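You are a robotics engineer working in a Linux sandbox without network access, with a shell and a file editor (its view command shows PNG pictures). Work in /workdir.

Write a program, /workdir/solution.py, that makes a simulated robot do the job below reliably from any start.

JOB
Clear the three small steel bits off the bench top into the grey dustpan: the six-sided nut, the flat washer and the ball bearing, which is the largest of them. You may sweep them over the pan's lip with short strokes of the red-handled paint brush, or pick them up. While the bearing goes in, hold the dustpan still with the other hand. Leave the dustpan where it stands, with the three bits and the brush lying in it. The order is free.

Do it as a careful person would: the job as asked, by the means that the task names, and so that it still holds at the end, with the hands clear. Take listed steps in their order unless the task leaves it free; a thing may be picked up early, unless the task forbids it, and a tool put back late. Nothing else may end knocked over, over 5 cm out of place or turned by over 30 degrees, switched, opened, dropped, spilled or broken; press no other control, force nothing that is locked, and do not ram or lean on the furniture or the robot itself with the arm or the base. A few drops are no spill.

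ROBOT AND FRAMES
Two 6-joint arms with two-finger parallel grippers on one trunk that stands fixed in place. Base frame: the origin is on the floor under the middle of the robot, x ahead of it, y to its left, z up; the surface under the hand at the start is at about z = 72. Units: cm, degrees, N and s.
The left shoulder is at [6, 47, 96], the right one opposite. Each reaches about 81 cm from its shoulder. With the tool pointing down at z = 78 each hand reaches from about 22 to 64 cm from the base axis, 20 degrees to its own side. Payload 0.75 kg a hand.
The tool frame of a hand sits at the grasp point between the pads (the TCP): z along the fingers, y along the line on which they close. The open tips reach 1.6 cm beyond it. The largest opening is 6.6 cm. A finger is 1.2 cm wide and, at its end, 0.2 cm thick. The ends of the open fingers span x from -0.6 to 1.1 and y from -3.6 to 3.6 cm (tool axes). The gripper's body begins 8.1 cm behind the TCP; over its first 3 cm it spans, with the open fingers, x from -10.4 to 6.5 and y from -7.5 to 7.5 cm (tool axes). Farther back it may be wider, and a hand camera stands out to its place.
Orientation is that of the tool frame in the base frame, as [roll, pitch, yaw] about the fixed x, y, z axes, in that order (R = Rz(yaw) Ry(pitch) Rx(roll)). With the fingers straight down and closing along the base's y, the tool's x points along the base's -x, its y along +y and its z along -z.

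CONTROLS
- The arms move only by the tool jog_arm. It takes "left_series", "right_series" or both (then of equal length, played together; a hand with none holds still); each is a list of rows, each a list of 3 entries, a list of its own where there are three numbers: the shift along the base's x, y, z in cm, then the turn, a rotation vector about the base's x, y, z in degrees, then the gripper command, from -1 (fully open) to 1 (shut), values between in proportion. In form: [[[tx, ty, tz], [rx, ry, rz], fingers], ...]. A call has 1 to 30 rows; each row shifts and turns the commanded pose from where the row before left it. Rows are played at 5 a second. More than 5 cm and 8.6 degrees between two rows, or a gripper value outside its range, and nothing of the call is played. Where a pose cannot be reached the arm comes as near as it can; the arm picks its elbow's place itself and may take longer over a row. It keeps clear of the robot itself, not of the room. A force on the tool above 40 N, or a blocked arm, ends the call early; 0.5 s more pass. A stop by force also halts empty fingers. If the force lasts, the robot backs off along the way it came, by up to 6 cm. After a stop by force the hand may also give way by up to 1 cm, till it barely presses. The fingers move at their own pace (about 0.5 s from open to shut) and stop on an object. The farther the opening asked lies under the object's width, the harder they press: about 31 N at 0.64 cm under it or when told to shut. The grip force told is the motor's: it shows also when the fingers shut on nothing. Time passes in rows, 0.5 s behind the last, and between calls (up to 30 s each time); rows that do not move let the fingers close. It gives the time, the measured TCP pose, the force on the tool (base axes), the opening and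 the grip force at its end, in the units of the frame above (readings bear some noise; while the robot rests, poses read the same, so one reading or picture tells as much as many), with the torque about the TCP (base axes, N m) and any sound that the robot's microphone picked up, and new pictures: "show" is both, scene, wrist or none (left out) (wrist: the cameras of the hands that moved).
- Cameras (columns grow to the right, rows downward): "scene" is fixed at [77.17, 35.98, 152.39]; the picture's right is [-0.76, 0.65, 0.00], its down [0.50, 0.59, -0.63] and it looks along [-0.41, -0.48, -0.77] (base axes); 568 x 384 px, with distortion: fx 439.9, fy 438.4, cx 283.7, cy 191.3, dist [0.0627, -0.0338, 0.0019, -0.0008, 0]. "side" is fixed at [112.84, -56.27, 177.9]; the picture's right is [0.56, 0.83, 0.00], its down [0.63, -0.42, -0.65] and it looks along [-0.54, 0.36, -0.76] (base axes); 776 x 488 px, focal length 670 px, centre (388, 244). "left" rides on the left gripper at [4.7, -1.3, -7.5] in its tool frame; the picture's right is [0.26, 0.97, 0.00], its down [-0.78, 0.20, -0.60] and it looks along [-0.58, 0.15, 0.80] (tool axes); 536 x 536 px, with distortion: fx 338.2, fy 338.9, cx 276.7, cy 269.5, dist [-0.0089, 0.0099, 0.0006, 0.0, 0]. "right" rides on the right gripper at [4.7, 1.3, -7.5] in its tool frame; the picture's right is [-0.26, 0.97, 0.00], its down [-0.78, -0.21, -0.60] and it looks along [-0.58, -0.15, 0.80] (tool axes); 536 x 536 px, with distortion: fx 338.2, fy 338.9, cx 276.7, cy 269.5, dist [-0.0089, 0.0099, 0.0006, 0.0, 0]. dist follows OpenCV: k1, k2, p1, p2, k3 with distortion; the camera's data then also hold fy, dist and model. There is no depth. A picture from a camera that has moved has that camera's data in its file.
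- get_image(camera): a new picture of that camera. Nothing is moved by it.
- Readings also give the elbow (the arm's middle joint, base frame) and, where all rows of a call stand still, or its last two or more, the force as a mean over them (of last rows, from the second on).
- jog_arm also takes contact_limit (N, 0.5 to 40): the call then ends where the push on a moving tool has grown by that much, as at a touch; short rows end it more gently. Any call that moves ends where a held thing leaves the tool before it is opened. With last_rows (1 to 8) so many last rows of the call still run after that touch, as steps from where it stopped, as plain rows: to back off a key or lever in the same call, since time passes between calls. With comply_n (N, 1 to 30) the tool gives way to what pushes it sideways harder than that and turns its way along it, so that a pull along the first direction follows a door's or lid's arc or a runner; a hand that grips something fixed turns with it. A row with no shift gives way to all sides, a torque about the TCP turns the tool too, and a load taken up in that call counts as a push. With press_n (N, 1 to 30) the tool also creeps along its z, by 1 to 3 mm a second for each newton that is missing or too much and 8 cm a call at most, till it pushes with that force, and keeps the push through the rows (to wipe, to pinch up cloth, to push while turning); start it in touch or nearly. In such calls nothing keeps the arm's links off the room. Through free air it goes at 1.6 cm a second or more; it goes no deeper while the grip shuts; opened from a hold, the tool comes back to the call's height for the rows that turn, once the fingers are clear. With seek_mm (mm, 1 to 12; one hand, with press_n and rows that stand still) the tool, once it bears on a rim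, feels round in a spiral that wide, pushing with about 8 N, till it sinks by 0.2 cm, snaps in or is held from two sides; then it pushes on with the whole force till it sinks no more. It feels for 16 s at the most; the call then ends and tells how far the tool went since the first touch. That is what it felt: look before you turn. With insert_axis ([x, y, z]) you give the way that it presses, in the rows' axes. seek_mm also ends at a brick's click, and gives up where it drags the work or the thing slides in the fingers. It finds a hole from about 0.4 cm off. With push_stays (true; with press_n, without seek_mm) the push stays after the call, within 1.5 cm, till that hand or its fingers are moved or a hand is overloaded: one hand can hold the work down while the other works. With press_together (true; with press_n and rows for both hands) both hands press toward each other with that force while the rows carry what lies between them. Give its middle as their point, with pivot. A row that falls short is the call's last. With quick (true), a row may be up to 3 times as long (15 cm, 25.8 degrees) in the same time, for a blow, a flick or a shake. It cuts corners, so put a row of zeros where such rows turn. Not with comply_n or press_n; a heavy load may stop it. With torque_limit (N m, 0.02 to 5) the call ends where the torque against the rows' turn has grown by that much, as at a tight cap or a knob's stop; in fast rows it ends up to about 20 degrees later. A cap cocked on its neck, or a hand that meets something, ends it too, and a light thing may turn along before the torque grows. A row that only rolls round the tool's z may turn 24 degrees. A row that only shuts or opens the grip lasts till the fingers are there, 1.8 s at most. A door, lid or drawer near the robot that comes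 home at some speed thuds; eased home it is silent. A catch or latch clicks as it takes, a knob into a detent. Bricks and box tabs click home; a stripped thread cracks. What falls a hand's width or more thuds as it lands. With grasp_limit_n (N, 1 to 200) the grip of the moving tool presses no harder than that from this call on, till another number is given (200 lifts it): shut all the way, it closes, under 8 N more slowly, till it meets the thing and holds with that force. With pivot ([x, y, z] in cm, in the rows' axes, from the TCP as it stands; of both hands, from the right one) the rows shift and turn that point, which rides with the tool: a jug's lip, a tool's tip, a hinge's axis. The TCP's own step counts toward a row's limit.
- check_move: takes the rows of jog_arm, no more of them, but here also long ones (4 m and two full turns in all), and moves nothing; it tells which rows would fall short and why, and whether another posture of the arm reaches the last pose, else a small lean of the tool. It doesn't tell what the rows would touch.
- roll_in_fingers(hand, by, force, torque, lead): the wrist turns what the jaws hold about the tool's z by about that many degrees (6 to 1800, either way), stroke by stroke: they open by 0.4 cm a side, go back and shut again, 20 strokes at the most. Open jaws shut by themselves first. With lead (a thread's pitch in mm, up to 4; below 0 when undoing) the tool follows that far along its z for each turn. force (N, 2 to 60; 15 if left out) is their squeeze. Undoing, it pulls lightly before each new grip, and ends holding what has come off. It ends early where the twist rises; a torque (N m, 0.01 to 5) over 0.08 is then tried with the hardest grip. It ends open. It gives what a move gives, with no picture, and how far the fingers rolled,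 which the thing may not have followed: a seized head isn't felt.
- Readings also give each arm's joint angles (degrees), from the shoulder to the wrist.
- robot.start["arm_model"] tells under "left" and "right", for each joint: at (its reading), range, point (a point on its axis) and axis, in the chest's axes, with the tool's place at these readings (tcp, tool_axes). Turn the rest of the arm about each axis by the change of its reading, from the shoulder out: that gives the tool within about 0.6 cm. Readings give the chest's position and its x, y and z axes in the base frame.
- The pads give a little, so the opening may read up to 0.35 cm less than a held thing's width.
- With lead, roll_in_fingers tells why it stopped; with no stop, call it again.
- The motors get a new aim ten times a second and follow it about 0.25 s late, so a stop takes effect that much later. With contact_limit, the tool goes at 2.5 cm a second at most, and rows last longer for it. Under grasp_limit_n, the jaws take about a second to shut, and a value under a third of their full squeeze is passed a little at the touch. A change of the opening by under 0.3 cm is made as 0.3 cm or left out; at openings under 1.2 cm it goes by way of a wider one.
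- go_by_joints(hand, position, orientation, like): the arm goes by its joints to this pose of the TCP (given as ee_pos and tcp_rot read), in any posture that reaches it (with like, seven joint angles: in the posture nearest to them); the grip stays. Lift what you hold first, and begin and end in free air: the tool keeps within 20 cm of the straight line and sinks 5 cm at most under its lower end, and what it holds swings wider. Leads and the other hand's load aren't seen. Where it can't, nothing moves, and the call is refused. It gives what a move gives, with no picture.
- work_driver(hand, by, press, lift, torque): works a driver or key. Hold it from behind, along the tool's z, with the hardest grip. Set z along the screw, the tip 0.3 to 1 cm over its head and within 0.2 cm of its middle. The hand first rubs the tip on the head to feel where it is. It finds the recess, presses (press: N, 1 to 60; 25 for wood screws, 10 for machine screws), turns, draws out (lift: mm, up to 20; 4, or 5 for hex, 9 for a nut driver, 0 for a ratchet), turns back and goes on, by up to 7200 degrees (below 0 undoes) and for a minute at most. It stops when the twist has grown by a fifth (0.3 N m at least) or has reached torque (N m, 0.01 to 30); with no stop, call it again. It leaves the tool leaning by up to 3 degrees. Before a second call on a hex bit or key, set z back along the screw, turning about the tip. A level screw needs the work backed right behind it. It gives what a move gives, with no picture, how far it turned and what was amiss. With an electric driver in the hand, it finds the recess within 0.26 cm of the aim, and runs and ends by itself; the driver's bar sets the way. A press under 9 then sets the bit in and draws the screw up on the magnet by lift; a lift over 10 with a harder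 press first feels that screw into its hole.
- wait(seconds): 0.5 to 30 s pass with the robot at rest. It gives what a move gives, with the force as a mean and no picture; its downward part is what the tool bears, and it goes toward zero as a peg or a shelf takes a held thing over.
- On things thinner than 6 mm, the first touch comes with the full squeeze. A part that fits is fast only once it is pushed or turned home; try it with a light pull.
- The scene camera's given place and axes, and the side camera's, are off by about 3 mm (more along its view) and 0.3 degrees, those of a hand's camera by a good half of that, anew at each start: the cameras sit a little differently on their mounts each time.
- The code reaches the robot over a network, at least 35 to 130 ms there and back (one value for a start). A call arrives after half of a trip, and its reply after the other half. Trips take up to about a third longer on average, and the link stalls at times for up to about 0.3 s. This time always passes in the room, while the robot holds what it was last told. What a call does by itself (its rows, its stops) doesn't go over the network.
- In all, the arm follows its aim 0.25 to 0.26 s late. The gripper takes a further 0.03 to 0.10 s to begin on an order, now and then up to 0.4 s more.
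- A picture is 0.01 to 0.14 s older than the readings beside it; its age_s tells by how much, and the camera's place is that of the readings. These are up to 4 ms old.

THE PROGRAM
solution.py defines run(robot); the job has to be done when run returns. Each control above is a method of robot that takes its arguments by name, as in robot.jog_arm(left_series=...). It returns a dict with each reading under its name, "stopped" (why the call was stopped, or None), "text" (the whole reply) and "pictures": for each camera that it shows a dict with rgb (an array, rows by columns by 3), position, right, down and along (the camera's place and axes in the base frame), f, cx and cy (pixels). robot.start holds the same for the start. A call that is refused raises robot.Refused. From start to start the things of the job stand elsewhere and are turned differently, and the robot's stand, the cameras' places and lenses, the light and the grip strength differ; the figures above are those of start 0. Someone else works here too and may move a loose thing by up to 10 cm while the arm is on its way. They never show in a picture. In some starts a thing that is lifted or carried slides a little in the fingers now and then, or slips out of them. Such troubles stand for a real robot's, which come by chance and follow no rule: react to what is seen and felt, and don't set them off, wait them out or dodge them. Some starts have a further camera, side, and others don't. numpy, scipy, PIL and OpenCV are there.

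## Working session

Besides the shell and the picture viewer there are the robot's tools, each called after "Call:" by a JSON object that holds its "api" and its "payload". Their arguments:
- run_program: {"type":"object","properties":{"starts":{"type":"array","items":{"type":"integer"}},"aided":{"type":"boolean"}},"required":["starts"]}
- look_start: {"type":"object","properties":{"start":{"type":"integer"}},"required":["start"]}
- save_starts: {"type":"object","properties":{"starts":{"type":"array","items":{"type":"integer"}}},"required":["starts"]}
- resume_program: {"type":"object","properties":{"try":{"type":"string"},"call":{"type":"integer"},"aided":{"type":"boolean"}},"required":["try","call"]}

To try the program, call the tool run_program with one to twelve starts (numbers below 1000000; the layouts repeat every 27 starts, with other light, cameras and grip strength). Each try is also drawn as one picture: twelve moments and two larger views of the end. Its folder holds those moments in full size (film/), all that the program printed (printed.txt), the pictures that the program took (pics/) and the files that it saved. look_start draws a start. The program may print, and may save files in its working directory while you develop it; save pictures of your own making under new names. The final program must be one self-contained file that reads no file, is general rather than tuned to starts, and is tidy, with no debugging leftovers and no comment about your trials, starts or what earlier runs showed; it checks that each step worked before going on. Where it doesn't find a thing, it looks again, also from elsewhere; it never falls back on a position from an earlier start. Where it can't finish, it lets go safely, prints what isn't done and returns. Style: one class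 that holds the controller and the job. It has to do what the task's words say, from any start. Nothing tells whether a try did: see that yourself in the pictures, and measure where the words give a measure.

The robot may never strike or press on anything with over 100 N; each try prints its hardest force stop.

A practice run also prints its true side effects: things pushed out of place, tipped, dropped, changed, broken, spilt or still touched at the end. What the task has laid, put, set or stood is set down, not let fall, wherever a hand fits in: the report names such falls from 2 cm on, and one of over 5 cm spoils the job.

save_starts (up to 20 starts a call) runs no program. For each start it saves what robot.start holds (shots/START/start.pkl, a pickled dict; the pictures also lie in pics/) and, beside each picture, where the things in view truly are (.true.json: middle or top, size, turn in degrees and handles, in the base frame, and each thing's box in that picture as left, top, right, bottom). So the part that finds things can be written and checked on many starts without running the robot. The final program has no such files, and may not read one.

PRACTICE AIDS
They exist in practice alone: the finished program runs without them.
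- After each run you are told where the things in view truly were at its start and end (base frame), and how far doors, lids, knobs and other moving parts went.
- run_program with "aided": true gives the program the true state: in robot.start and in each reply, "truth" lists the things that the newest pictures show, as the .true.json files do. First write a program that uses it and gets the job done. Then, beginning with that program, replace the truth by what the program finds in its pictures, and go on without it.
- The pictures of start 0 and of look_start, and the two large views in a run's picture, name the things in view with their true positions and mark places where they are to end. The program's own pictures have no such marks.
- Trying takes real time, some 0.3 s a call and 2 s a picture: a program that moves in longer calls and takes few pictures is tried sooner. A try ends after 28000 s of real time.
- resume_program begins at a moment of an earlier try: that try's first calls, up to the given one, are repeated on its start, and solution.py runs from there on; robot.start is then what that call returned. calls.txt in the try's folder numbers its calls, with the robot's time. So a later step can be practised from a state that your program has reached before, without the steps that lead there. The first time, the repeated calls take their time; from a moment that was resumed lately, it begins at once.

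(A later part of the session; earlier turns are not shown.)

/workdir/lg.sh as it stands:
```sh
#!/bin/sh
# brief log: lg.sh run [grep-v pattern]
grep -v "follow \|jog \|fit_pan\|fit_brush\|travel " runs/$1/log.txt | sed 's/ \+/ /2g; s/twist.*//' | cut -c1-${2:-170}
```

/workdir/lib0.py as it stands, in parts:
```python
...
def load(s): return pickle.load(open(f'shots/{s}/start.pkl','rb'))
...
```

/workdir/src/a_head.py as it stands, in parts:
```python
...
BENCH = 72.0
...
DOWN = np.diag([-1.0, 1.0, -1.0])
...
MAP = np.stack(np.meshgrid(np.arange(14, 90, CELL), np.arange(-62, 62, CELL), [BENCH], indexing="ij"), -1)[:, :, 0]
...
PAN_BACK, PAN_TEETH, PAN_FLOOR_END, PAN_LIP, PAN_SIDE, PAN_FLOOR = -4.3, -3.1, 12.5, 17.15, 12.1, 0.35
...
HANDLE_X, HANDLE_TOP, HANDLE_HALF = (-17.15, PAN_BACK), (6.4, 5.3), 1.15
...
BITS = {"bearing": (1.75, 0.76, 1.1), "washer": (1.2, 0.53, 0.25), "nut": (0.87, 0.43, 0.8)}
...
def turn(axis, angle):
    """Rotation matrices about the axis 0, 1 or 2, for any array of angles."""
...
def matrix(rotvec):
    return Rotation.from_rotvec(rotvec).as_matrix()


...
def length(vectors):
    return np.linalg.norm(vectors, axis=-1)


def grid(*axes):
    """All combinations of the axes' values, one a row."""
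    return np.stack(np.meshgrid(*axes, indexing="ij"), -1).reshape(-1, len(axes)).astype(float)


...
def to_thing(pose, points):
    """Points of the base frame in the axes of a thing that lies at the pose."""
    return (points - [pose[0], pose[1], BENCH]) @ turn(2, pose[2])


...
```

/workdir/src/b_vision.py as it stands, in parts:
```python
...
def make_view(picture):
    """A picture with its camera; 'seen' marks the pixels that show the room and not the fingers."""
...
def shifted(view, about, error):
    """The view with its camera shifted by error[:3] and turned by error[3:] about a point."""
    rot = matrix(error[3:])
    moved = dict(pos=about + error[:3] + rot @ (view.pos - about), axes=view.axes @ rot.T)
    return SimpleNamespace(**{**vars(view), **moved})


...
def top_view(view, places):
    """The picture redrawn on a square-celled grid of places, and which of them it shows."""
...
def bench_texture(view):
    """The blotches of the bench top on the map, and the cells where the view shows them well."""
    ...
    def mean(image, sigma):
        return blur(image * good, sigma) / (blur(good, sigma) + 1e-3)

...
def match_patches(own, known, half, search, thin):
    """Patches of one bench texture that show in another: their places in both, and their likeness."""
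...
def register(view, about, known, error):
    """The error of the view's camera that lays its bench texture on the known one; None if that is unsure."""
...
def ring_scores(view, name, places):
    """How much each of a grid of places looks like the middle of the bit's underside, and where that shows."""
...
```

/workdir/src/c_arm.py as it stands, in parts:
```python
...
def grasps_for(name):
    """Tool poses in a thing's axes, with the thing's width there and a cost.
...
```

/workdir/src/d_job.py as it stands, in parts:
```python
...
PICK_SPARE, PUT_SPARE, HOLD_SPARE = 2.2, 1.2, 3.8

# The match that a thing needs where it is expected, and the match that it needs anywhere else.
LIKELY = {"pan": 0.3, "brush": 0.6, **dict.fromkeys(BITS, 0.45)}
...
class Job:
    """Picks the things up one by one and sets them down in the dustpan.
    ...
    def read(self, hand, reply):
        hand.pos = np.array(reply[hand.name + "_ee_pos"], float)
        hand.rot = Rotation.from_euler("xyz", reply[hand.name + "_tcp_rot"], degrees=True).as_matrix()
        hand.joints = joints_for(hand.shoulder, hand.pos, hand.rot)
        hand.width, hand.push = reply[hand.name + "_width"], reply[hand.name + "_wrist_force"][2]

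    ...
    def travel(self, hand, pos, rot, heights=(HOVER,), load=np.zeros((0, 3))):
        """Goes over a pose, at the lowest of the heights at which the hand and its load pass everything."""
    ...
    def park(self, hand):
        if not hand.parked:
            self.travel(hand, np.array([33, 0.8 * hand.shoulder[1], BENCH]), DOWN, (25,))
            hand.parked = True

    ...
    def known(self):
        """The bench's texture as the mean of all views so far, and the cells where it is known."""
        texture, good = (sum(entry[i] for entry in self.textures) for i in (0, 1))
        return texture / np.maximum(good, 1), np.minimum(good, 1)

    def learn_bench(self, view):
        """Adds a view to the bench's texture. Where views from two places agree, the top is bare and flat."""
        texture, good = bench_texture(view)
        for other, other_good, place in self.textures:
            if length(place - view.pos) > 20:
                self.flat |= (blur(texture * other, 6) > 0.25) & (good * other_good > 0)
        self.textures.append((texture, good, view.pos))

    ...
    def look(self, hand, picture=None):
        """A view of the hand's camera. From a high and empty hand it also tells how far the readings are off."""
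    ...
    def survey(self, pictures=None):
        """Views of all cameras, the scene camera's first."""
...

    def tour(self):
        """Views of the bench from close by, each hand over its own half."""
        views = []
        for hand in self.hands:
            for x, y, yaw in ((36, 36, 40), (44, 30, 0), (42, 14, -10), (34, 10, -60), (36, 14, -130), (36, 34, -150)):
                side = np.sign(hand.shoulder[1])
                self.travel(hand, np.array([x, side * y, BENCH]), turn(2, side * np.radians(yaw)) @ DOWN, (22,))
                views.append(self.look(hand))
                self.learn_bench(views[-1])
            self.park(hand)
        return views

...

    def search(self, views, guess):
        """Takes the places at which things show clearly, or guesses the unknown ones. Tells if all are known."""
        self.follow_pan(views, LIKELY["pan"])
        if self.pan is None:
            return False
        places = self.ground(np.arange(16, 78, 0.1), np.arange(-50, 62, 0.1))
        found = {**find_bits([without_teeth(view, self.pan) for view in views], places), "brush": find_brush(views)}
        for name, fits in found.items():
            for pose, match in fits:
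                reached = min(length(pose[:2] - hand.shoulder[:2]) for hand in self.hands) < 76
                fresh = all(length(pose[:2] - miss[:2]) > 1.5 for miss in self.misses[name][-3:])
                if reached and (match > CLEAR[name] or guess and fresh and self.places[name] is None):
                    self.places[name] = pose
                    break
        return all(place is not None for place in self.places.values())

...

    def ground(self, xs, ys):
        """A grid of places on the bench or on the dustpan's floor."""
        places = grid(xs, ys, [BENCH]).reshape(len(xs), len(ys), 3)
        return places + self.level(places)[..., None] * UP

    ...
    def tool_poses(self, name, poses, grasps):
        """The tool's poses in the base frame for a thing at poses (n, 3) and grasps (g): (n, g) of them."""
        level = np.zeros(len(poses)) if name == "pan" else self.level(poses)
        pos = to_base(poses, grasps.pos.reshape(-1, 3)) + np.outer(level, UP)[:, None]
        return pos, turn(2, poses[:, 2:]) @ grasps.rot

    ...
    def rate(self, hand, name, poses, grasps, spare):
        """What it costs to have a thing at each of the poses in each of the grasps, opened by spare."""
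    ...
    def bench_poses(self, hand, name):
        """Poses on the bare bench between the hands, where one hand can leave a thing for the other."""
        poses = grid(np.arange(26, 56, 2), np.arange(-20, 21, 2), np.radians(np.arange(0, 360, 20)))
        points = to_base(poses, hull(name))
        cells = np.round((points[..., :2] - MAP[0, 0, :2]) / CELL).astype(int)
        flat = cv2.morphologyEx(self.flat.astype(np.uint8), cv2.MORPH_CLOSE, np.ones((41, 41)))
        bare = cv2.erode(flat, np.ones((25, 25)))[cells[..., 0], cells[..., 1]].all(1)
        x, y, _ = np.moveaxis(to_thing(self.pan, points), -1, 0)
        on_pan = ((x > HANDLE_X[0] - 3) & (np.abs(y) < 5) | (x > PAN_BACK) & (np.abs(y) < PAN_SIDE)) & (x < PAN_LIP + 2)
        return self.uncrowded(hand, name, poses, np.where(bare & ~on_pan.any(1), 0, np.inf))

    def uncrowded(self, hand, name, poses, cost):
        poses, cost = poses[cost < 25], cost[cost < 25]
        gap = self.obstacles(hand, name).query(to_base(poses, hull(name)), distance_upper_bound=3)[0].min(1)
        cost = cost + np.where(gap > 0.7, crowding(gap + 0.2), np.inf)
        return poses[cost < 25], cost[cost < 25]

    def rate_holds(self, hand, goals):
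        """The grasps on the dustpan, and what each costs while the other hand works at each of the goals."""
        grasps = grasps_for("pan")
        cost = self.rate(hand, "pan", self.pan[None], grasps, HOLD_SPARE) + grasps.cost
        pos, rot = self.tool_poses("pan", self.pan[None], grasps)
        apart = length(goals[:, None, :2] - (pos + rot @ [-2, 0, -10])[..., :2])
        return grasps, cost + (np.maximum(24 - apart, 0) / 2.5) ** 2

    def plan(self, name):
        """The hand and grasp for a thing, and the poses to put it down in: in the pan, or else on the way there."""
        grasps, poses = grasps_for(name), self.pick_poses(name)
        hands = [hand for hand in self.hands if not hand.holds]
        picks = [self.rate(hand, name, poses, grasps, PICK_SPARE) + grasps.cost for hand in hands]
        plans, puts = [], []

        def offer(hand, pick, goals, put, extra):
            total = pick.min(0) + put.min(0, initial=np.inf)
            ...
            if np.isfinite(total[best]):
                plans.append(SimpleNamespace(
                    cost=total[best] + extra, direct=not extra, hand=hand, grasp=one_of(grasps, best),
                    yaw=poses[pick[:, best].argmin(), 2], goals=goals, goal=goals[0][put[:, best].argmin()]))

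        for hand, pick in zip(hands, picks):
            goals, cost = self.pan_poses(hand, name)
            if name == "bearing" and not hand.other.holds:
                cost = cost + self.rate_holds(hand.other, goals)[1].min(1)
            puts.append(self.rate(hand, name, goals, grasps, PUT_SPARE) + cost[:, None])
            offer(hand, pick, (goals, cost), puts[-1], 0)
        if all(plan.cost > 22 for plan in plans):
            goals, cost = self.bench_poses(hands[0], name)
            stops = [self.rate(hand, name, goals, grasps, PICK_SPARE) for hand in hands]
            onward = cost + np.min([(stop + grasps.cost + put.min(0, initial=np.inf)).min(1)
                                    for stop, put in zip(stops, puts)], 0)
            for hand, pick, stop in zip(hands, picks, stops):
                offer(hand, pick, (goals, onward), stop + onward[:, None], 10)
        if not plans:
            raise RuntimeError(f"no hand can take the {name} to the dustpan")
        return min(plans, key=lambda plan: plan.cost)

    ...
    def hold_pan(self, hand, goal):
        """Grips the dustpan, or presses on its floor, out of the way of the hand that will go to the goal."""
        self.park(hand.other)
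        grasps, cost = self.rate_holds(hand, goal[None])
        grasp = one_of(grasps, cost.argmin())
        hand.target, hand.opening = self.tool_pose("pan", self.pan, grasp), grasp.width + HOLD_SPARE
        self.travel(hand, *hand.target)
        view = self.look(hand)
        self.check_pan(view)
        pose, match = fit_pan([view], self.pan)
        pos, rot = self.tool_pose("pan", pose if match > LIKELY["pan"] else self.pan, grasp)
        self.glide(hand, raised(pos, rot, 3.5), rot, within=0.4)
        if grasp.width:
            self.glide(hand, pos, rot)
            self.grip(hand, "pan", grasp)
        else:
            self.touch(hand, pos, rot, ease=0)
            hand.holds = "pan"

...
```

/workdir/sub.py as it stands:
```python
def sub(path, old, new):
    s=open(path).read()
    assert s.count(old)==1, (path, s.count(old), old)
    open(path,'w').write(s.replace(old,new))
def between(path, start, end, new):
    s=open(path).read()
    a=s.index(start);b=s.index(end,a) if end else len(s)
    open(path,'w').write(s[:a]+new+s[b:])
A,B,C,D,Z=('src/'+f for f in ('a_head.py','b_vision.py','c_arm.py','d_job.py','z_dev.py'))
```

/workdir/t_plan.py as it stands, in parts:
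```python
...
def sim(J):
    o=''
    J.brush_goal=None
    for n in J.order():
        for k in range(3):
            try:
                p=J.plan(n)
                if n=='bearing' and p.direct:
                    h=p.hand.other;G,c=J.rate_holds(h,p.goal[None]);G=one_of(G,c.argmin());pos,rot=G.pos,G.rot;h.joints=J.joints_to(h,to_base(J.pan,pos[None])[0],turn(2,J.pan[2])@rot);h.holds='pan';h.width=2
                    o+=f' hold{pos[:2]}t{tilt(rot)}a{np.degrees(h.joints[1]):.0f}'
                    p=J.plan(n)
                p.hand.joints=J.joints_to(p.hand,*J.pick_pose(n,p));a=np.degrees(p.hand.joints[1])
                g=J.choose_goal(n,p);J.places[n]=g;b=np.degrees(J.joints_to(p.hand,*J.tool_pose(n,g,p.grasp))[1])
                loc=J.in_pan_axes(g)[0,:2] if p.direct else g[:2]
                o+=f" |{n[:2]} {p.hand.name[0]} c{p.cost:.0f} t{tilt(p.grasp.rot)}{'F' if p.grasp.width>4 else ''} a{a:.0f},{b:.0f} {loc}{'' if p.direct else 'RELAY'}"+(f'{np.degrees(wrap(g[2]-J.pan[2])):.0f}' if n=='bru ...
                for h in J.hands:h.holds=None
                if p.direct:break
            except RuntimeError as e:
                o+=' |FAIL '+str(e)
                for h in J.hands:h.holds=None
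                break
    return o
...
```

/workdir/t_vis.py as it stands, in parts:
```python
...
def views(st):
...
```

```bash
cd /workdir && cat > t_reg.py <<'E'
import sys,glob,re,pickle,json
exec(''.join(open('src/'+f).read() for f in ('a_head.py','b_vision.py','c_arm.py','d_job.py')))
np.set_printoptions(precision=2,suppress=True,linewidth=200)
def mk(v): return SimpleNamespace(rgb=v['rgb'].astype(np.float32),seen=v['seen'].astype(np.float32),fields={},pos=v['pos'],axes=v['axes'],focal=v['focal'],centre=v['centre'],dist=v['dist'])
def pic(f):
    p=json.load(open(f[:-4]+'.json'));p['rgb']=cv2.imread(f)[...,::-1];return p
for r in sys.argv[1:]:
    r='runs/'+r;V=pickle.load(open(r+'/views.pkl','rb'));L=open(r+'/log.txt').read()
    sc=sorted(glob.glob(r+'/pics/*_scene.png'))[:2]
    T=[bench_texture(make_view(pic(f))) for f in sc]+[bench_texture(mk(v)) for v in V[:4]]
    tex,good=(sum(t[i] for t in T) for i in (0,1));K=(tex/np.maximum(good,1),np.minimum(good,1))
    pan=V[-1]['pan'];x,y,_=np.moveaxis(to_thing(pan,MAP),-1,0)
    off=~(((x > HANDLE_X[0] - 3) & (np.abs(y) < 5) | (x > PAN_BACK-2) & (np.abs(y) < PAN_SIDE+2)) & (x < PAN_LIP + 2))
    K2=tuple((k*off).astype(np.float32) for k in K)
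    for m in re.finditer(r'look #(\d+) (\w) z(\S+) (reg|REGFAIL) shift (\[.*?\])',L):
        i=int(m[1])
        if i<4: continue
        v=V[i];a=register(mk(v),v['pose'][0],K,np.zeros(6));b=register(mk(v),v['pose'][0],K2,np.zeros(6))
        print(r[5:],i,m[2],m[3],m[4],m[5],'at',to_thing(pan,v['pose'][0])[:2].round(0),None if a is None else a[:3],None if b is None else b[:3])
E
python3 t_reg.py 010_start124 010_start126 009_start58
```

```text
010_start124 4 r 85.1 reg [ 0.89 -0.55 -0.79] at [19. 12.] [-0.   -0.01 -0.  ] None
010_start124 5 r 87.0 reg [ 0.41 -0.65 -1.02] at [17. 11.] [-0.01  0.02  0.02] [-0.12 -0.2   0.63]
010_start124 6 r 87.3 reg [ 1.09 -0.78 -0.84] at [18. 11.] [0.01 0.   0.  ] None
010_start124 7 r 88.1 reg [ 1.06 -0.75 -0.88] at [17. 11.] [ 0.  0. -0.] None
010_start124 8 r 87.1 reg [ 0.38 -0.61 -0.96] at [18. 11.] [0. 0. 0.] [-0.16 -0.14  0.6 ]
010_start124 9 r 86.9 reg [ 0.92 -0.7  -0.88] at [19. 11.] [ 0.02 -0.01  0.  ] None
010_start124 10 l 85.3 reg [ 0.06 -0.33  0.13] at [ 22. -28.] [-0. -0. -0.] [-0. -0. -0.]
010_start124 14 l 85.0 reg [ 0.17 -0.73  0.13] at [ 9. -6.] [-0.   -0.01  0.  ] [-0.   -0.02  0.02]
010_start124 15 r 86.1 reg [ 0.22 -1.43 -0.62] at [21. 23.] [ 0.01 -0.    0.  ] [ 0.05 -0.06  0.02]
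010_start124 18 r 84.7 reg [ 0.12 -1.35 -0.58] at [19. 22.] [-0.01  0.   -0.  ] [ 0.06 -0.07  0.03]
010_start124 19 r 85.3 reg [ 0.24 -1.52 -0.66] at [21. 22.] [-0.    0.01 -0.01] [ 0.05 -0.02  0.01]
010_start124 23 r 84.7 reg [ 1.01 -1.15  0.14] at [14. 12.] [-0.02  0.01  0.02] [-0.06 -0.01 -0.  ]
010_start124 24 l 84.4 reg [ 0.12 -0.27  0.19] at [ 16. -36.] [-0.01  0.01 -0.  ] [-0.01  0.01 -0.  ]
010_start124 28 l 85.1 reg [ 0.08 -0.98  0.14] at [11.  0.] [ 0.04  0.03 -0.02] [-0.01  0.05  0.07]
010_start124 29 l 86.0 reg [ 0.02 -0.42  0.05] at [ 24. -25.] [-0. -0. -0.] [-0. -0.  0.]
010_start124 33 l 84.2 reg [ 0.17 -0.48  0.22] at [10. -4.] [ 0. -0.  0.] [-0.1  -0.03  0.03]
010_start124 34 l 97.6 reg [ 0.01 -0.58  0.09] at [ 30. -23.] [0.01 0.01 0.01] [0.01 0.02 0.01]
010_start124 35 r 97.7 reg [ 0.72 -0.33  0.13] at [21. 50.] [-0.01  0.03 -0.02] [-0.01  0.03 -0.02]
010_start126 4 l 84.6 reg [-1.33 -0.63  0.26] at [-25. -16.] [0. 0. 0.] [-0.02 -0.03 -0.04]
010_start126 7 l 84.0 reg [-1.28  0.02 -0.18] at [ -9. -11.] [ 0. -0. -0.] [-0.13 -0.08  0.14]
010_start126 8 l 88.9 reg [-0.96  0.05  0.22] at [-14.  -1.] [-0.  0.  0.] [-0.   -0.04  0.07]
010_start126 9 l 88.6 reg [-0.69 -0.27  0.37] at [-16.  -1.] [-0. -0.  0.] [-0.01 -0.   -0.  ]
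010_start126 10 r 83.7 reg [-1.02  0.01 -0.28] at [ -7. -19.] [-0.03  0.   -0.01] [ 0.02 -0.02 -0.05]
010_start126 11 l 88.3 reg [-0.65 -0.27  0.39] at [-11.  -1.] [ 0.01  0.   -0.  ] [-0.03 -0.01 -0.02]
010_start126 12 l 88.6 reg [-0.94  0.08  0.32] at [-12.  -1.] [0. 0. 0.] [-0.   -0.1   0.07]
010_start126 13 l 88.6 reg [-0.46 -0.18  0.59] at [-18.  -1.] [ 0. -0.  0.] [-0.02 -0.01  0.  ]
010_start126 14 r 85.5 reg [-1.18 -0.06 -0.42] at [ -6. -15.] [-0. -0. -0.] [0.07 0.   0.27]
010_start126 18 r 84.5 reg [-0.9   0.47  0.12] at [9. 0.] [ 0.03 -0.    0.01] None
010_start126 19 r 85.1 reg [-0.49 -0.15  0.17] at [26. -1.] [-0.01 -0.   -0.01] [-0.01 -0.01 -0.02]
010_start126 23 r 85.2 reg [-0.57  0.16 -0.34] at [ 7. -4.] [-0.  0.  0.] [ 0.43  0.12 -0.62]
010_start126 24 l 83.8 reg [-1.17 -0.28  0.02] at [-23.  -0.] [-0. -0. -0.] [-0.  0. -0.]
010_start126 28 l 84.2 reg [-1.17 -0.16  0.38] at [-3. -6.] [-0. -0. -0.] None
010_start126 29 l 85.2 reg [ 0.09 -0.07  0.83] at [-33.  10.] [ 0.  0. -0.] [ 0.  0. -0.]
010_start126 33 l 83.6 REGFAIL [ 0.09 -0.07  0.38] at [-1. -5.] None None
010_start126 34 l 97.7 reg [-1.19 -0.63  0.28] at [-40. -11.] [ 0.   -0.01 -0.  ] [-0.   -0.04 -0.02]
010_start126 35 r 97.8 reg [-0.46 -0.43  0.15] at [ 35. -13.] [-0.   -0.1   0.07] [-0.   -0.02  0.01]
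009_start58 4 r 88.6 REGFAIL [ 0.48 -0.15 -0.28] at [-16.  -0.] None None
009_start58 5 l 84.7 reg [ 0.43 -0.14 -0.22] at [-2. 32.] [-0.01 -0.01 -0.01] [-0.01 -0.   -0.01]
009_start58 9 l 81.9 reg [ 0.02  0.11 -1.11] at [ 3. 11.] [0.07 0.04 0.08] [ 0.13 -0.18  0.53]
009_start58 10 l 85.5 reg [ 0.18 -0.08 -0.25] at [ 3. 10.] [0.01 0.   0.  ] [0.05 0.   0.08]
009_start58 11 r 85.9 reg [ 0.15 -0.21 -0.01] at [ 15. -31.] [-0.06 -0.02  0.03] [-0.06 -0.03  0.02]
009_start58 14 r 89.8 reg [ 0.64 -0.46 -1.33] at [ 5. -3.] [-0.19 -0.02 -0.08] [ 0.   -0.11  0.  ]
009_start58 15 r 85.5 reg [ 0.16 -0.12 -0.07] at [ 14. -30.] [-0.04  0.01  0.02] [-0.05 -0.02  0.02]
009_start58 16 r 86.1 reg [ 0.21 -0.23 -0.05] at [ 16. -31.] [0.05 0.08 0.02] [0.05 0.08 0.02]
009_start58 19 r 89.3 REGFAIL [ 0.21 -0.23 -0.02] at [ 3. -4.] None None
009_start58 20 r 85.1 reg [ 0.58 -0.69  0.02] at [ 4. -4.] [ 0.15 -0.01 -0.07] [ 0.15 -0.01 -0.07]
009_start58 21 l 84.4 reg [ 0.16 -0.17 -0.16] at [14. 27.] [-0.01 -0.06 -0.02] [-0.01 -0.06 -0.02]
009_start58 24 l 81.7 REGFAIL [ 0.16 -0.17 -0.12] at [0. 6.] None None
009_start58 25 l 85.3 reg [ 0.34  0.04 -0.38] at [0. 6.] [0.   0.01 0.03] [-0.01  0.02  0.  ]
009_start58 26 r 84.2 reg [ 0.56 -1.1  -0.69] at [-10.  14.] None None
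009_start58 30 r 82.5 REGFAIL [ 0.56 -1.1  -0.32] at [  9. -11.] None None
009_start58 31 r 84.3 reg [ 0.18 -0.22 -0.12] at [  8. -11.] [ 0.    0.02 -0.01] None
009_start58 32 l 99.7 reg [ 0.37 -0.31 -0.18] at [-2. 45.] [ 0.02 -0.03 -0.02] [ 0.02 -0.03 -0.02]
009_start58 33 r 98.0 reg [ 0.47 -0.04 -0.27] at [-10. -29.] [-0.02  0.01 -0.02] [-0.02  0.01 -0.01]
```

```bash
cd /workdir && python3 - <<'E'
from sub import *
# masks and the inward look
sub(D,'''        texture, good = (sum(entry[i] for entry in self.textures) for i in (0, 1))
''','''        level = 1 if self.pan is None else ~self.by_pan(MAP)
        texture, good = (sum(entry[i] for entry in self.textures) * level for i in (0, 1))
''')
sub(D,'''        x, y, _ = np.moveaxis(to_thing(self.pan, points), -1, 0)
        on_pan = ((x > HANDLE_X[0] - 3) & (np.abs(y) < 5) | (x > PAN_BACK) & (np.abs(y) < PAN_SIDE)) & (x < PAN_LIP + 2)
        return self.uncrowded(hand, name, poses, np.where(bare & ~on_pan.any(1), 0, np.inf))
''','''        return self.uncrowded(hand, name, poses, np.where(bare & ~self.by_pan(points).any(1), 0, np.inf))
''')
sub(D,'''    def ground(self, xs, ys):''','''    def by_pan(self, places):
        """Which places the dustpan covers, with a rim round it."""
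        x, y, _ = np.moveaxis(to_thing(self.pan, places), -1, 0)
        return (x > HANDLE_X[0] - 3) & (x < PAN_LIP + 2) & (np.abs(y) < np.where(x > PAN_BACK - 1, PAN_SIDE + 1, 5))

    def ground(self, xs, ys):''')
between(D,'    def tour(self):','    def search(self','''    def tour(self, stops):
        """Views of the bench from close by, each hand over its own half."""
        views = []
        for hand in self.hands:
            side = np.sign(hand.shoulder[1])
            for x, y, yaw in stops:
                self.travel(hand, np.array([x, side * y, BENCH]), turn(2, side * np.radians(yaw)) @ DOWN, (22,))
                views.append(self.look(hand))
                self.learn_bench(views[-1])
            self.park(hand)
        return views

    def look_round(self, views=()):
        """Takes the hands out of the way and looks for everything, from more places if something is missing."""
        for hand in self.hands:
            self.park(hand)
        views = [*views, *self.survey(), *self.tour(INWARD)]
        if not self.search(views, guess=False):
            self.search(views + self.tour(ALL_ROUND), guess=True)

''')
sub(D,'''# The match that a thing needs''','''# Where the left hand looks from (x, y, yaw in degrees); the right hand mirrors it.
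INWARD = [(32, 30, -85)]
ALL_ROUND = [(36, 36, 40), (44, 30, 0), (42, 14, -10), (34, 10, -60), (36, 14, -130), (36, 34, -150)]

# The match that a thing needs''')
E
cat > t_reg2.py <<'E'
import sys,glob,re,pickle,json
exec(''.join(open('src/'+f).read() for f in ('a_head.py','b_vision.py','c_arm.py','d_job.py')))
np.set_printoptions(precision=2,suppress=True,linewidth=200)
num=lambda s:np.array([float(x) for x in re.findall(r'-?\d+\.?\d*(?:e-?\d+)?',s)])
def mk(v): return SimpleNamespace(rgb=v['rgb'].astype(np.float32),seen=v['seen'].astype(np.float32),fields={},pos=v['pos'],axes=v['axes'],focal=v['focal'],centre=v['centre'],dist=v['dist'])
def pic(f):
    p=json.load(open(f[:-4]+'.json'));p['rgb']=cv2.imread(f)[...,::-1];return p
def register2(view, about, known, error, neff, sig):
    expected = error
    for half, search, thin in ((9, 18, 2), (14, 6, 1), (12, 3, 1)):
        guess = shifted(view, about, error)
        own, there, weight = match_patches(bench_texture(guess), known, half, search, thin)
        if len(own) < 20: return None
        rays = (np.c_[own, np.full(len(own), BENCH)] - guess.pos) @ guess.axes.T
        def misses(x):
            camera = shifted(view, about, x); ways = rays @ camera.axes
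            return camera.pos[:2] + ways[:, :2] * (BENCH - camera.pos[2]) / ways[:, 2:] - there
        def residuals(x,robust):
            r=(misses(x) * weight[:, None]).ravel() / 0.08
            if robust: r=np.sign(r)*np.sqrt(np.log1p(r*r))
            return np.r_[r*np.sqrt(min(1,neff/len(own))), (x - expected) / sig]
        if thin > 1:
            agree = cv2.estimateAffine2D(own, there, ransacReprojThreshold=0.7)[1]
            weight = weight * agree.ravel()
            error = least_squares(residuals, error,args=(False,)).x
        error = least_squares(residuals, error, args=(True,)).x
    fits = length(misses(error)) < 0.3
    spread = np.linalg.eigvalsh(np.cov(own[fits].T))[0] ** 0.5 if fits.sum() > 30 else 0
    sure = fits.mean() > 0.45 and spread > 2.0 and length(error[:3]) < 4 and length(error[3:]) < 0.2
    return error if sure else None
RES=[]
for r in sorted(sum((glob.glob('runs/'+a+'*') for a in sys.argv[1:]),[])):
    V=pickle.load(open(r+'/views.pkl','rb'));L=open(r+'/log.txt').read().split('\n')
    sc=sorted(glob.glob(r+'/pics/*_scene.png'))[:2]
    T=[bench_texture(make_view(pic(f))) for f in sc]+[bench_texture(mk(v)) for v in V[:4]]
    tex,good=(sum(t[i] for t in T) for i in (0,1));K=(tex/np.maximum(good,1),np.minimum(good,1))
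    off=~Job.by_pan(SimpleNamespace(pan=V[-1]['pan']),MAP);K2=tuple((k*off).astype(np.float32) for k in K)
    last={};pend=None
    for l in L:
        m=re.search(r'look #(\d+) (\w) z(\S+) (\S+) shift (\[.*?\]) twist (\[.*?\])',l)
        if m:
            i=int(m[1]);sh=num(m[5]);tw=np.radians(num(m[6]));v=V[i];about=v['pose'][0]-sh
            way=about-[6,47 if m[2]=='l' else -47,96];W=turn(2,np.arctan2(way[1],way[0]))
            if m[4]!='-' and m[2] in last:
                rot=matrix(W@tw);raw=mk(v);raw.pos=about+rot.T@(v['pos']-about-sh);raw.axes=v['axes']@rot
                pend=(i,raw,about,np.r_[last[m[2]][0],W@last[m[2]][1]],sh)
            last[m[2]]=(sh,tw)
        if '> set_down' in l or '> hold_pan' in l: pend=None
        m=re.search(r'touch height (\S+)',l)
        if m and pend:
            i,raw,about,e,sh=pend;pend=None;z=sh[2]-float(m[1])
            outs=[e,np.r_[sh,0,0,0],register(raw,about,K2,e)]+[register2(raw,about,K2,e,n,np.array([.6,.6,.3,.05,.05,.05])) for n in (30,10)]
            outs=[e if o is None else o for o in outs]
            RES.append([o[2]-z for o in outs]+[length((o-outs[2])[:2]) for o in outs[3:]]);print(r[5:],i,np.array(RES[-1]),flush=True)
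RES=np.array(RES);print('prev log masked n30 n10 | xy diffs');print(RES.mean(0),RES.std(0),np.abs(RES).max(0))
E
python3 t_reg2.py 009 010 | tail -75
```

```text
009_start43 18 [-0.01  0.05  0.03  0.02  0.01  0.    0.01]
009_start43 21 [0.24 0.47 0.24 0.24 0.24 0.   0.  ]
009_start43 23 [-0.32 -0.05 -0.07 -0.08 -0.1   0.03  0.09]
009_start43 28 [0.29 0.13 0.12 0.13 0.13 0.   0.01]
009_start54 5 [0.4  0.28 0.28 0.28 0.3  0.01 0.04]
009_start54 8 [-0.08  0.52  0.66  0.48  0.33  0.2   0.33]
009_start54 10 [0.3  0.38 0.41 0.39 0.37 0.01 0.04]
009_start54 13 [-0.02 -0.02 -0.02 -0.02 -0.02  0.    0.  ]
009_start54 15 [0.52 0.37 0.36 0.37 0.38 0.01 0.02]
009_start54 19 [0.76 0.09 0.13 0.31 0.49 0.06 0.12]
009_start54 24 [-0.2   0.25  0.2   0.17  0.13  0.02  0.03]
009_start54 27 [0.03 0.03 0.03 0.03 0.03 0.   0.  ]
009_start55 5 [-0.18 -0.05 -0.08 -0.09 -0.1   0.    0.01]
009_start55 10 [0.24 0.13 0.16 0.17 0.18 0.03 0.08]
009_start55 13 [ 0.32  0.01 -0.07 -0.01  0.07  0.12  0.26]
009_start55 15 [ 0.55 -0.06 -0.    0.02  0.07  0.03  0.07]
009_start55 20 [ 0.03 -0.03 -0.06 -0.06 -0.05  0.01  0.02]
009_start56 5 [0.18 0.19 0.21 0.2  0.19 0.01 0.02]
009_start56 8 [-0.07 -0.07 -0.07 -0.07 -0.07  0.    0.  ]
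009_start56 10 [0.39 0.4  0.34 0.34 0.34 0.01 0.03]
009_start56 13 [-0.38  0.3   0.31  0.2   0.05  0.08  0.2 ]
009_start56 18 [0.07 0.17 0.18 0.17 0.16 0.   0.01]
009_start56 22 [0.09 0.26 0.26 0.23 0.2  0.01 0.02]
009_start56 25 [0.29 0.29 0.29 0.29 0.29 0.   0.  ]
009_start56 27 [0.54 0.16 0.18 0.19 0.2  0.01 0.02]
009_start56 30 [-0.48 -0.48 -0.48 -0.48 -0.48  0.    0.  ]
009_start57 5 [0.29 0.21 0.22 0.23 0.24 0.   0.01]
009_start57 10 [0.14 0.25 0.3  0.27 0.25 0.04 0.08]
009_start57 13 [0.6 0.6 0.6 0.6 0.6 0.  0. ]
009_start57 15 [0.25 0.09 0.06 0.08 0.1  0.   0.  ]
009_start57 20 [0.6  0.07 0.07 0.12 0.2  0.01 0.03]
009_start58 5 [-0.03 -0.08 -0.09 -0.08 -0.08  0.    0.01]
009_start58 9 [ 0.45 -0.55  0.12  0.33  0.39  0.11  0.13]
009_start58 11 [-0.22  0.05  0.07  0.02 -0.05  0.04  0.12]
009_start58 16 [-0.05 -0.03 -0.01 -0.02 -0.04  0.01  0.02]
009_start58 19 [-0.01 -0.01 -0.01 -0.01 -0.01  0.    0.  ]
009_start58 21 [-0.13 -0.04 -0.06 -0.07 -0.08  0.    0.01]
009_start58 24 [0.09 0.09 0.09 0.09 0.09 0.   0.  ]
009_start58 26 [ 0.33 -0.38  0.33  0.33  0.2   0.    0.21]
009_start58 30 [-0.09 -0.09 -0.09 -0.09 -0.09  0.    0.  ]
009_start60 5 [0.2  0.17 0.18 0.18 0.18 0.01 0.02]
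009_start60 8 [-0.31  0.12 -0.31 -0.31 -0.31  0.    0.  ]
009_start60 10 [0.15 0.21 0.19 0.19 0.19 0.   0.01]
009_start60 14 [0.16 0.19 0.18 0.18 0.17 0.   0.01]
009_start60 17 [0.23 0.2  0.27 0.27 0.26 0.02 0.09]
009_start60 19 [0.17 0.18 0.19 0.19 0.19 0.   0.01]
009_start60 22 [-0.09 -0.09 -0.09 -0.09 -0.09  0.    0.  ]
009_start60 24 [0.66 0.21 0.22 0.27 0.33 0.09 0.17]
010_start113 5 [-0.21 -0.04 -0.05 -0.06 -0.08  0.01  0.03]
010_start113 10 [-0.51  0.    0.   -0.01 -0.03  0.02  0.07]
010_start113 15 [ 0.15 -0.06 -0.08 -0.06 -0.03  0.    0.01]
010_start113 20 [-0.06 -0.07 -0.08 -0.08 -0.08  0.01  0.03]
010_start118 5 [0.13 0.06 0.06 0.07 0.08 0.   0.01]
010_start118 13 [-0.02  0.15  0.07  0.06  0.05  0.01  0.01]
010_start118 18 [-0.44  0.05  0.05  0.02 -0.04  0.06  0.15]
010_start124 10 [0.03 0.1  0.1  0.1  0.09 0.   0.  ]
010_start124 15 [-0.32 -0.06 -0.04 -0.06 -0.09  0.07  0.16]
010_start124 19 [ 0.05 -0.03 -0.02 -0.02 -0.02  0.01  0.04]
010_start124 24 [0.03 0.09 0.09 0.09 0.09 0.02 0.07]
010_start124 29 [0.16 0.07 0.07 0.08 0.08 0.01 0.03]
010_start126 4 [0.2  0.29 0.25 0.25 0.24 0.   0.  ]
010_start126 14 [ 0.09 -0.05  0.06  0.08  0.09  0.04  0.09]
010_start126 19 [0.17 0.22 0.21 0.21 0.19 0.03 0.07]
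010_start126 24 [0.82 0.25 0.25 0.27 0.31 0.02 0.07]
010_start126 29 [0.   0.45 0.45 0.44 0.43 0.02 0.06]
010_start131 5 [0.13 0.13 0.13 0.13 0.13 0.   0.01]
010_start131 11 [0.28 0.19 0.19 0.19 0.19 0.01 0.01]
010_start131 16 [-0.13  0.15  0.13  0.09  0.05  0.02  0.03]
010_start131 21 [0.02 0.01 0.09 0.08 0.07 0.01 0.01]
010_start134 5 [0.04 0.04 0.04 0.04 0.04 0.   0.01]
010_start134 10 [-0.1   0.2   0.19  0.18  0.16  0.02  0.05]
010_start134 15 [ 0.29 -0.01 -0.01  0.    0.02  0.    0.01]
010_start134 20 [0.24 0.1  0.11 0.12 0.13 0.   0.01]
prev log masked n30 n10 | xy diffs
[0.08 0.09 0.11 0.1  0.1  0.02 0.05] [0.28 0.18 0.18 0.17 0.18 0.03 0.07] [0.82 0.6  0.69 0.6  0.6  0.2  0.33]
```

```bash
cd /workdir && python3 - <<'E'
from sub import *
between(D,'    def rate_holds(self','    def plan(self','''    def rate_holds(self, hand, *stops):
        """The grasps on the dustpan and their costs, for each way of the other hand, given by arrays of its stops."""
        grasps = grasps_for("pan")
        cost = self.rate(hand, "pan", self.pan[None], grasps, HOLD_SPARE) + grasps.cost
        pos, rot = self.tool_poses("pan", self.pan[None], grasps)
        for places in stops:
            apart = length(places[..., None, :2] - (pos + rot @ [-2, 0, -10])[..., :2])
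            cost = cost + (np.maximum(24 - apart, 0) / 2.5) ** 2
        return grasps, cost

''')
sub(D,"cost = cost + self.rate_holds(hand.other, goals)[1].min(1)","cost = cost + self.rate_holds(hand.other, self.places[name], goals)[1].min(1)")
sub(D,'''            onward = cost + np.min([(stop + grasps.cost + put.min(0, initial=np.inf)).min(1)
                                    for stop, put in zip(stops, puts)], 0)
''','''            onward = [(stop + grasps.cost + put.min(0, initial=np.inf)).min(1) for stop, put in zip(stops, puts)]
            if name == "bearing":
                onward = [way + self.rate_holds(hand.other, goals)[1].min(1) / 2 for hand, way in zip(hands, onward)]
            onward = cost + np.min(onward, 0)
''')
sub(D,"grasps, cost = self.rate_holds(hand, goal[None])","grasps, cost = self.rate_holds(hand, self.places[\"bearing\"], goal)")
sub(D,"out of the way of the hand that will go to the goal","out of the way of the hand that takes the bearing to the goal")
sub('t_plan.py',"J.rate_holds(h,p.goal[None])","J.rate_holds(h,J.places[n],p.goal)")
E
python3 t_plan.py "(0,2,8,16,18,22,26)" 2>&1 | cut -c1-260; cat t_rand.py
```

```text
0  hold[ 0.6 12.1]t5a60 |be l c11 t25 a61,75 [ 9.3 -6. ] |br r c4 t-5 a62,65 [5. 0.]60 |wa l c23 t35 a73,60 [30.  0.]RELAY |wa r c0 t0 a64,65 [0.9 4.8] |nu l c18 t15 a67,74 [10.5 -9.6] 11s
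2  hold[-14.9   0. ]t5a44 |be l c13 t-15 a53,73 [3.3 8.4] |br r c7 t10 a67,73 [ 5. -1.]60 |wa l c18 t35 a54,76 [0.9 4.8] |nu l c16 t0 a55,64 [30.  0.]RELAY |nu r c6 t10 a64,68 [ 0.9 -0. ] 7s
8  hold[-3.7 -9. ]t25a73 |be l c2 t-5 a42,66 [0.9 4.8] |br r c31 t0 a67,59 [ 34. -10.]RELAY-95 |br l c21 t25 a68,77 [8. 0.]-83 |wa l c4 t15 a63,69 [ 2.1 -1.2] |nu l c6 t5 a52,68 [2.1 9.6] 9s
16  hold[13.5 12.1]t25a78 |be l c1 t0 a42,64 [ 9.3 -7.2] |br r c28 t-5 a64,65 [34.  4.]RELAY-92 |br l c17 t0 a66,76 [7. 1.]-128 |wa l c7 t25 a62,71 [5.7 8.4] |nu l c5 t0 a38,66 [10.5 -2.4] 10s
18  |be l c19 t15 a40,68 [28.  2.]RELAY hold[-14.9   0. ]t15a50 |be r c1 t5 a65,62 [ 3.3 -7.2] |br r c1 t0 a50,58 [ 7. -1.]120 |wa l c9 t10 a53,75 [ 0.9 -2.4] |nu l c11 t5 a59,71 [-0.3 -6. ] 11s
22  hold[ 13.5 -12.1]t20a43 |be l c7 t10 a51,72 [ 0.9 -4.8] |br r c1 t0 a54,61 [ 6. -1.]120 |wa l c11 t25 a63,73 [ 4.5 -7.2] |nu l c19 t20 a62,68 [ 2.1 -8.4] 10s
26  hold[  0.6 -12.1]t10a68 |be l c2 t5 a37,68 [2.1 4.8] |br r c21 t30F a59,76 [7. 0.]-97 |wa l c1 t0 a45,69 [ 0.9 -1.2] |nu l c3 t5 a37,69 [ 0.9 -6. ] 8s
from t_plan import *
import copy
rng=np.random.default_rng(int(sys.argv[2]))
for s in eval(sys.argv[1]):
    J0=setup(s,True);pan0=J0.pan.copy();pl0={k:v.copy() for k,v in J0.places.items()}
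    for k in range(int(sys.argv[3])):
        J=J0
        while True:
            sh=rng.uniform(-4,4,2)*[0.5,1] if k else np.zeros(2)
            J.pan=pan0+np.r_[sh+rng.uniform(-2.5,2.5,2),np.radians(rng.uniform(-15,15))]*(k>0)
            for n in N: J.places[n]=pl0[n]+np.r_[sh+rng.uniform(-2.5,2.5,2),np.radians(rng.uniform(-15,15))]*(k>0)
            ok=all(J.obstacles(J.hands[0],n).query(to_base(J.places[n],hull(n)))[0].min()>1.5 and J.level(J.places[n][None])[0]==0 and J.places[n][0]>22 for n in N)
            if ok or k==0:break
        head=f'{s}.{k} pan{np.r_[J.pan[:2],np.degrees(J.pan[2])]}'
        o=sim(J)
        import re
        cs=[int(x) for x in re.findall(r' c(\d+) ',o)]
        flag='FAIL' if 'FAIL' in o else 'high' if max(cs)>=30 else 'ok'
        print(flag,head,o,flush=True)
```

```bash
cd /workdir && ./lg.sh 010_start124 220 | sed -n '/put_away brush/,/put_away washer/p' | head -50;  echo; ./lg.sh 010_start126 220 | sed -n 58,72p; grep -n -B8 "TEXT" runs/010_start126/log.txt | cut -c1-260 | tail -12; echo; ./lg.sh 010_start118 220 | sed -n '/put_away nut/,$p' | sed -n 1,36p
```

```text
> put_away brush [call 101 t=168.3]
  > sight brush [call 101 t=168.3]
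    plan brush right cost 22.6 direct True tilt 35 w2.3 yaw -16 goal [7. 2.]
    look #15 r z86.1 reg shift [ 0.22 -1.43 -0.62] 
    spot brush near [ 49.1 -12.7 -16.1] -> [ 49.55 -12.75 -15.65] truth ([49.3, -12.4, 72.8], -16.0, 0)
  > pick brush [call 104 t=172.8]
    look #16 r z76.8 - shift [ 0.22 -1.43 -0.62] 
    spot brush near [ 49.55 -12.75 -15.65] -> [ 49.25 -12.6 -15.19] truth ([49.3, -12.4, 72.8], -16.0, 0)
    > touch [call 108 t=177.9]
    touch height -0.06
    look #17 r z73.9 - shift [ 0.22 -1.43 -0.57] 
    spot brush near [ 49.25 -12.6 -15.19] -> [ 49.3 -12.5 -15.19] truth ([49.3, -12.4, 72.8], -16.0, 0)
    fingers r 0.0 -> 2.17 at [ 45.32 -11.61 73.39] F[-5.6, -7.5, 6.3] 33.4
    grip brush [-4.07 0. 1.37] tilt 35 w 2.17
  ! put_away there is no room to put the brush down
  > set_down [call 123 t=191.6]
    > touch [call 129 t=198.4]
    touch height 0.04
    fingers r 3.5 -> 3.5 at [ 45.5 -11.32 73.37] F[0.5, 5.2, 5.1] 0.6
    look #18 r z84.7 reg shift [ 0.12 -1.35 -0.58] 
    locate_pan [ 60.2 10.36 172.35] 0.58 was [ 60. 10.36 172.64] truth ([59.8, 10.7, 75.2], 172.0, 0)
    spot brush near [ 49.3 -12.5 -15.19] -> [ 49.7 -12.6 -15.7] truth ([49.5, -12.3, 72.8], -16.0, 0)
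> put_away brush [call 143 t=211.3]
  > sight brush [call 143 t=211.3]
    plan brush right cost 32.8 direct True tilt 40 w2.3 yaw -16 goal [7. 2.]
    look #19 r z85.3 reg shift [ 0.24 -1.52 -0.66] 
    spot brush near [ 49.7 -12.6 -15.7] -> [ 49.77 -12.64 -15.65] truth ([49.5, -12.3, 72.8], -16.0, 0)
  > pick brush [call 145 t=213.5]
    look #20 r z76.5 - shift [ 0.24 -1.52 -0.66] 
    spot brush near [ 49.77 -12.64 -15.65] -> [ 49.52 -12.44 -15.19] truth ([49.5, -12.3, 72.8], -16.0, 0)
    > touch [call 148 t=217.6]
    touch height -0.03
    look #21 r z73.9 - shift [ 0.24 -1.52 -0.62] 
    spot brush near [ 49.52 -12.44 -15.19] -> [ 49.52 -12.34 -15.19] truth ([49.5, -12.3, 72.8], -16.0, 0)
    fingers r 0.0 -> 2.17 at [ 45.53 -11.31 73.29] F[-7.4, -12.7, 7.8] 33.0
    grip brush [-4.15 0. 1.3 ] tilt 40 w 2.17
  choose_goal [53. 9.31 44.85] in pan [7. 2.]
  > set_down [call 160 t=228.3]
    look #22 r z89.8 - shift [ 0.24 -1.52 -0.62] 
    locate_pan [ 60.2 10.42 172.41] 0.42 was [ 60.2 10.36 172.35] truth ([59.8, 10.7, 75.2], 172.0, 0)
    > touch [call 167 t=241.1]
    touch height -0.24
    fingers r 3.5 -> 3.46 at [50.22 6.41 73.34] F[-10.2, -12.8, 2.9] 0.1
    look #23 r z84.7 reg shift [ 1.01 -1.15 0.14] 
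    locate_pan [ 60.12 10.5 172.18] 0.58 was [ 60.2 10.42 172.41] truth ([59.7, 10.7, 75.2], 172.0, 0)
    spot brush near [53. 9.36 44.91] -> [54.58 9.89 43.9 ] truth ([53.8, 10.1, 73.2], 45.0, 1)
> put_away washer [call 182 t=255.3]

    plan bearing right cost 21.2 direct True tilt 40 w3.5 yaw 220 goal [ 2.1 -6. ]
    look #10 r z83.7 reg shift [-1.02 0.01 -0.28] 
    bits bearing:33.8/10.5=0.65 washer: nut:
    spot bearing near [33.88 10.42 0. ] -> [33.84 10.5 0. ] truth ([34.6, 10.6, 72.5], -28.0, 0)
  > pick bearing [call 60 t=98.7]
    TEXT None | time_s: 100.9 / left_ee_pos: [43.09, 12.92, 76.74] / left_tcp_rot: [-177.4, -1.4, -87.3] / left_wrist_force: [-3.7, 4.4, 5.0] / left_wrist_torque: [-0.02, 0.04, -0.16] / left_width: 2.16 / left_gripper_fo
    ! pick the right hand's move ended early (out of reach)
  ! put_away the right hand's move ended early (out of reach)
  fingers l 4.6 -> 4.55 at [42.44 12.63 77.09] F[1.3, 0.8, 2.7] 0.1
> put_away bearing [call 65 t=106.0]
  > sight bearing [call 65 t=106.0]
    plan bearing right cost 12.3 direct True tilt 25 w3.5 yaw 260 goal [9.3 7.2]
    > hold_pan [call 65 t=106.0]
      look #11 l z88.3 reg shift [-0.65 -0.27 0.39] 
      locate_pan [ 43.38 -2.2 -85.92] 0.53 was [ 43.3 -2.12 -85.92] truth ([43.7, -2.1, 75.2], -87.0, 0)
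116-      grip pan [-14.89   0.     5.08] tilt 5 w 2.16
117-    plan bearing right cost 21.2 direct True tilt 40 w3.5 yaw 220 goal [ 2.1 -6. ]
118-    follow r n32 at [25.41  2.91 83.89] miss [-0.41 -0.74 -0.91] 3.1 sag [ 0.16  0.04 -0.72  4.7   3.01 -4.6 ] F[-3.7, -14.2, 4.9] w5.7
119-    travel height 11.5
120-    look #10 r z83.7 reg shift [-1.02  0.01 -0.28] twist [-1.72 -0.59  1.09]
121-    bits bearing:33.8/10.5=0.65 washer: nut:
122-    spot bearing near [33.88 10.42  0.  ] -> [33.84 10.5   0.  ] truth ([34.6, 10.6, 72.5], -28.0, 0)
123-  > pick bearing [call 60 t=98.7]
124:    TEXT None | time_s: 100.9 / left_ee_pos: [43.09, 12.92, 76.74] / left_tcp_rot: [-177.4, -1.4, -87.3] / left_wrist_force: [-3.7, 4.4, 5.0] / left_wrist_torque: [-0.02, 0.04, -0.16] / left_width: 2.16 / left_gripper_force: 32.5 / left_joint angles: [42.9

> put_away nut [call 95 t=136.7]
  > sight nut [call 95 t=136.7]
    plan nut left cost 4.8 direct True tilt 20 w1.74 yaw 350 goal [ 3.3 -0. ]
    look #18 l z86.0 reg shift [ 0.16 0.36 -0.02] 
    bits bearing: washer: nut:38.6/36.4=0.76
    spot nut near [38.6 36.4 0. ] -> [38.62 36.42 0. ] truth ([38.6, 36.2, 72.4], -102.0, 0)
  > pick nut [call 97 t=143.6]
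    look #19 l z76.2 - shift [ 0.16 0.36 -0.02] 
    bits bearing: washer: nut:38.7/36.4=0.83
    spot nut near [38.62 36.42 0. ] -> [38.72 36.4 0. ] truth ([38.6, 36.2, 72.4], -102.0, 0)
    > touch [call 100 t=147.8]
    touch height 0.05
    look #20 l z73.6 - shift [ 0.16 0.36 -0.07] 
    bits bearing: washer: nut:38.7/36.4=0.83
    spot nut near [38.72 36.4 0. ] -> [38.7 36.38 0. ] truth ([38.6, 36.2, 72.4], -102.0, 0)
    fingers l 0.0 -> 1.76 at [39.62 36.46 73.56] F[3.3, 1.1, 11.9] 32.8
    grip nut [0.81 0. 1.54] tilt 20 w 1.76
  choose_goal [ 59.87 14.13 166.6 ] in pan [9.3 6. ]
  > set_down [call 111 t=156.4]
    look #21 l z81.2 - shift [ 0.16 0.36 -0.07] 
    locate_pan [51.16 7.26 6.03] 0.66 was [51.32 7.1 6.6 ] truth ([51.3, 7.2, 75.2], 6.0, 0)
    > touch [call 118 t=170.9]
    touch height 0.12
    fingers l 2.9 -> 2.92 at [59.69 14.23 74.04] F[-11.4, 7.5, 9.3] 0.0
    look #22 l z84.8 reg shift [-0.04 -0.69 0.18] 
    locate_pan [51.04 7.42 6.03] 0.61 was [51.16 7.26 6.03] truth ([51.1, 7.3, 75.2], 7.0, 0)
    bits bearing:54.6/14.2=0.58 washer:60.1/13.1=0.53 nut:
    spot nut near [ 59.78 14.2 166.03] -> None truth ([60.1, 13.5, 72.8], 71.0, 0)
    ! set_down the nut doesn't show where it was set down
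  ! put_away the nut doesn't show where it was set down
look #23 l z97.3 reg shift [0.2 0.37 0.02] 
look #24 r z97.6 reg shift [ 0.13 -0.7 -0.06] 
> search [call 141 t=193.6]
  locate_pan [51.04 7.5 6.95] 0.64 was [51.04 7.42 6.03] truth ([51.1, 7.3, 75.2], 7.0, 0)
  bits bearing:54.5/14.4=0.45,56.8/-43.2=0.34,53.7/-39.5=0.27 washer:51.3/10.5=0.46,72.4/-44.7=0.31,72.4/-39.8=0.28 nut:60.0/13.4=0.45,29.1/2.9=0.36,71.8/-38.2=0.35
search pan [51.04 7.5 6.95] ([51.1, 7.3, 75.2], 7.0, 0) be [54.62 14.77 0.69] br [ 55.55 -19.05 -178.57] wa [51.34 10.4 0.34] nu [ 59.55 14.58 166.95]
```

```bash
cd /workdir && cat > t_x.py <<'E'
import sys,pickle
exec(''.join(open('src/'+f).read() for f in ('a_head.py','b_vision.py','c_arm.py','d_job.py')))
def mk(v): return SimpleNamespace(rgb=v['rgb'].astype(np.float32),seen=v['seen'].astype(np.float32),fields={},pos=v['pos'],axes=v['axes'],focal=v['focal'],centre=v['centre'],dist=v['dist'])
V=pickle.load(open('runs/010_start118/views.pkl','rb'));v=mk(V[22])
st=np.arange(-8,8,0.04);P=grid(57+st,13+st,[72.35+0.8]).reshape(len(st),len(st),3)
top=top_view(v,P)[0]
cv2.imwrite('v/x.png',np.hstack([V[22]['rgb'][...,::-1],cv2.resize(np.clip(top,0,255).astype(np.uint8)[::-1,::-1,::-1],(536,536))]))
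st=np.arange(-3,3,0.06);P=grid(60+st,13.3+st,[72.35]).reshape(len(st),len(st),3)
for n in BITS: print(n,ring_scores(v,n,P)[0].max())
E
python3 t_x.py
```

```text
bearing 0.26436642
washer 0.5263652
nut 0.34874448
```

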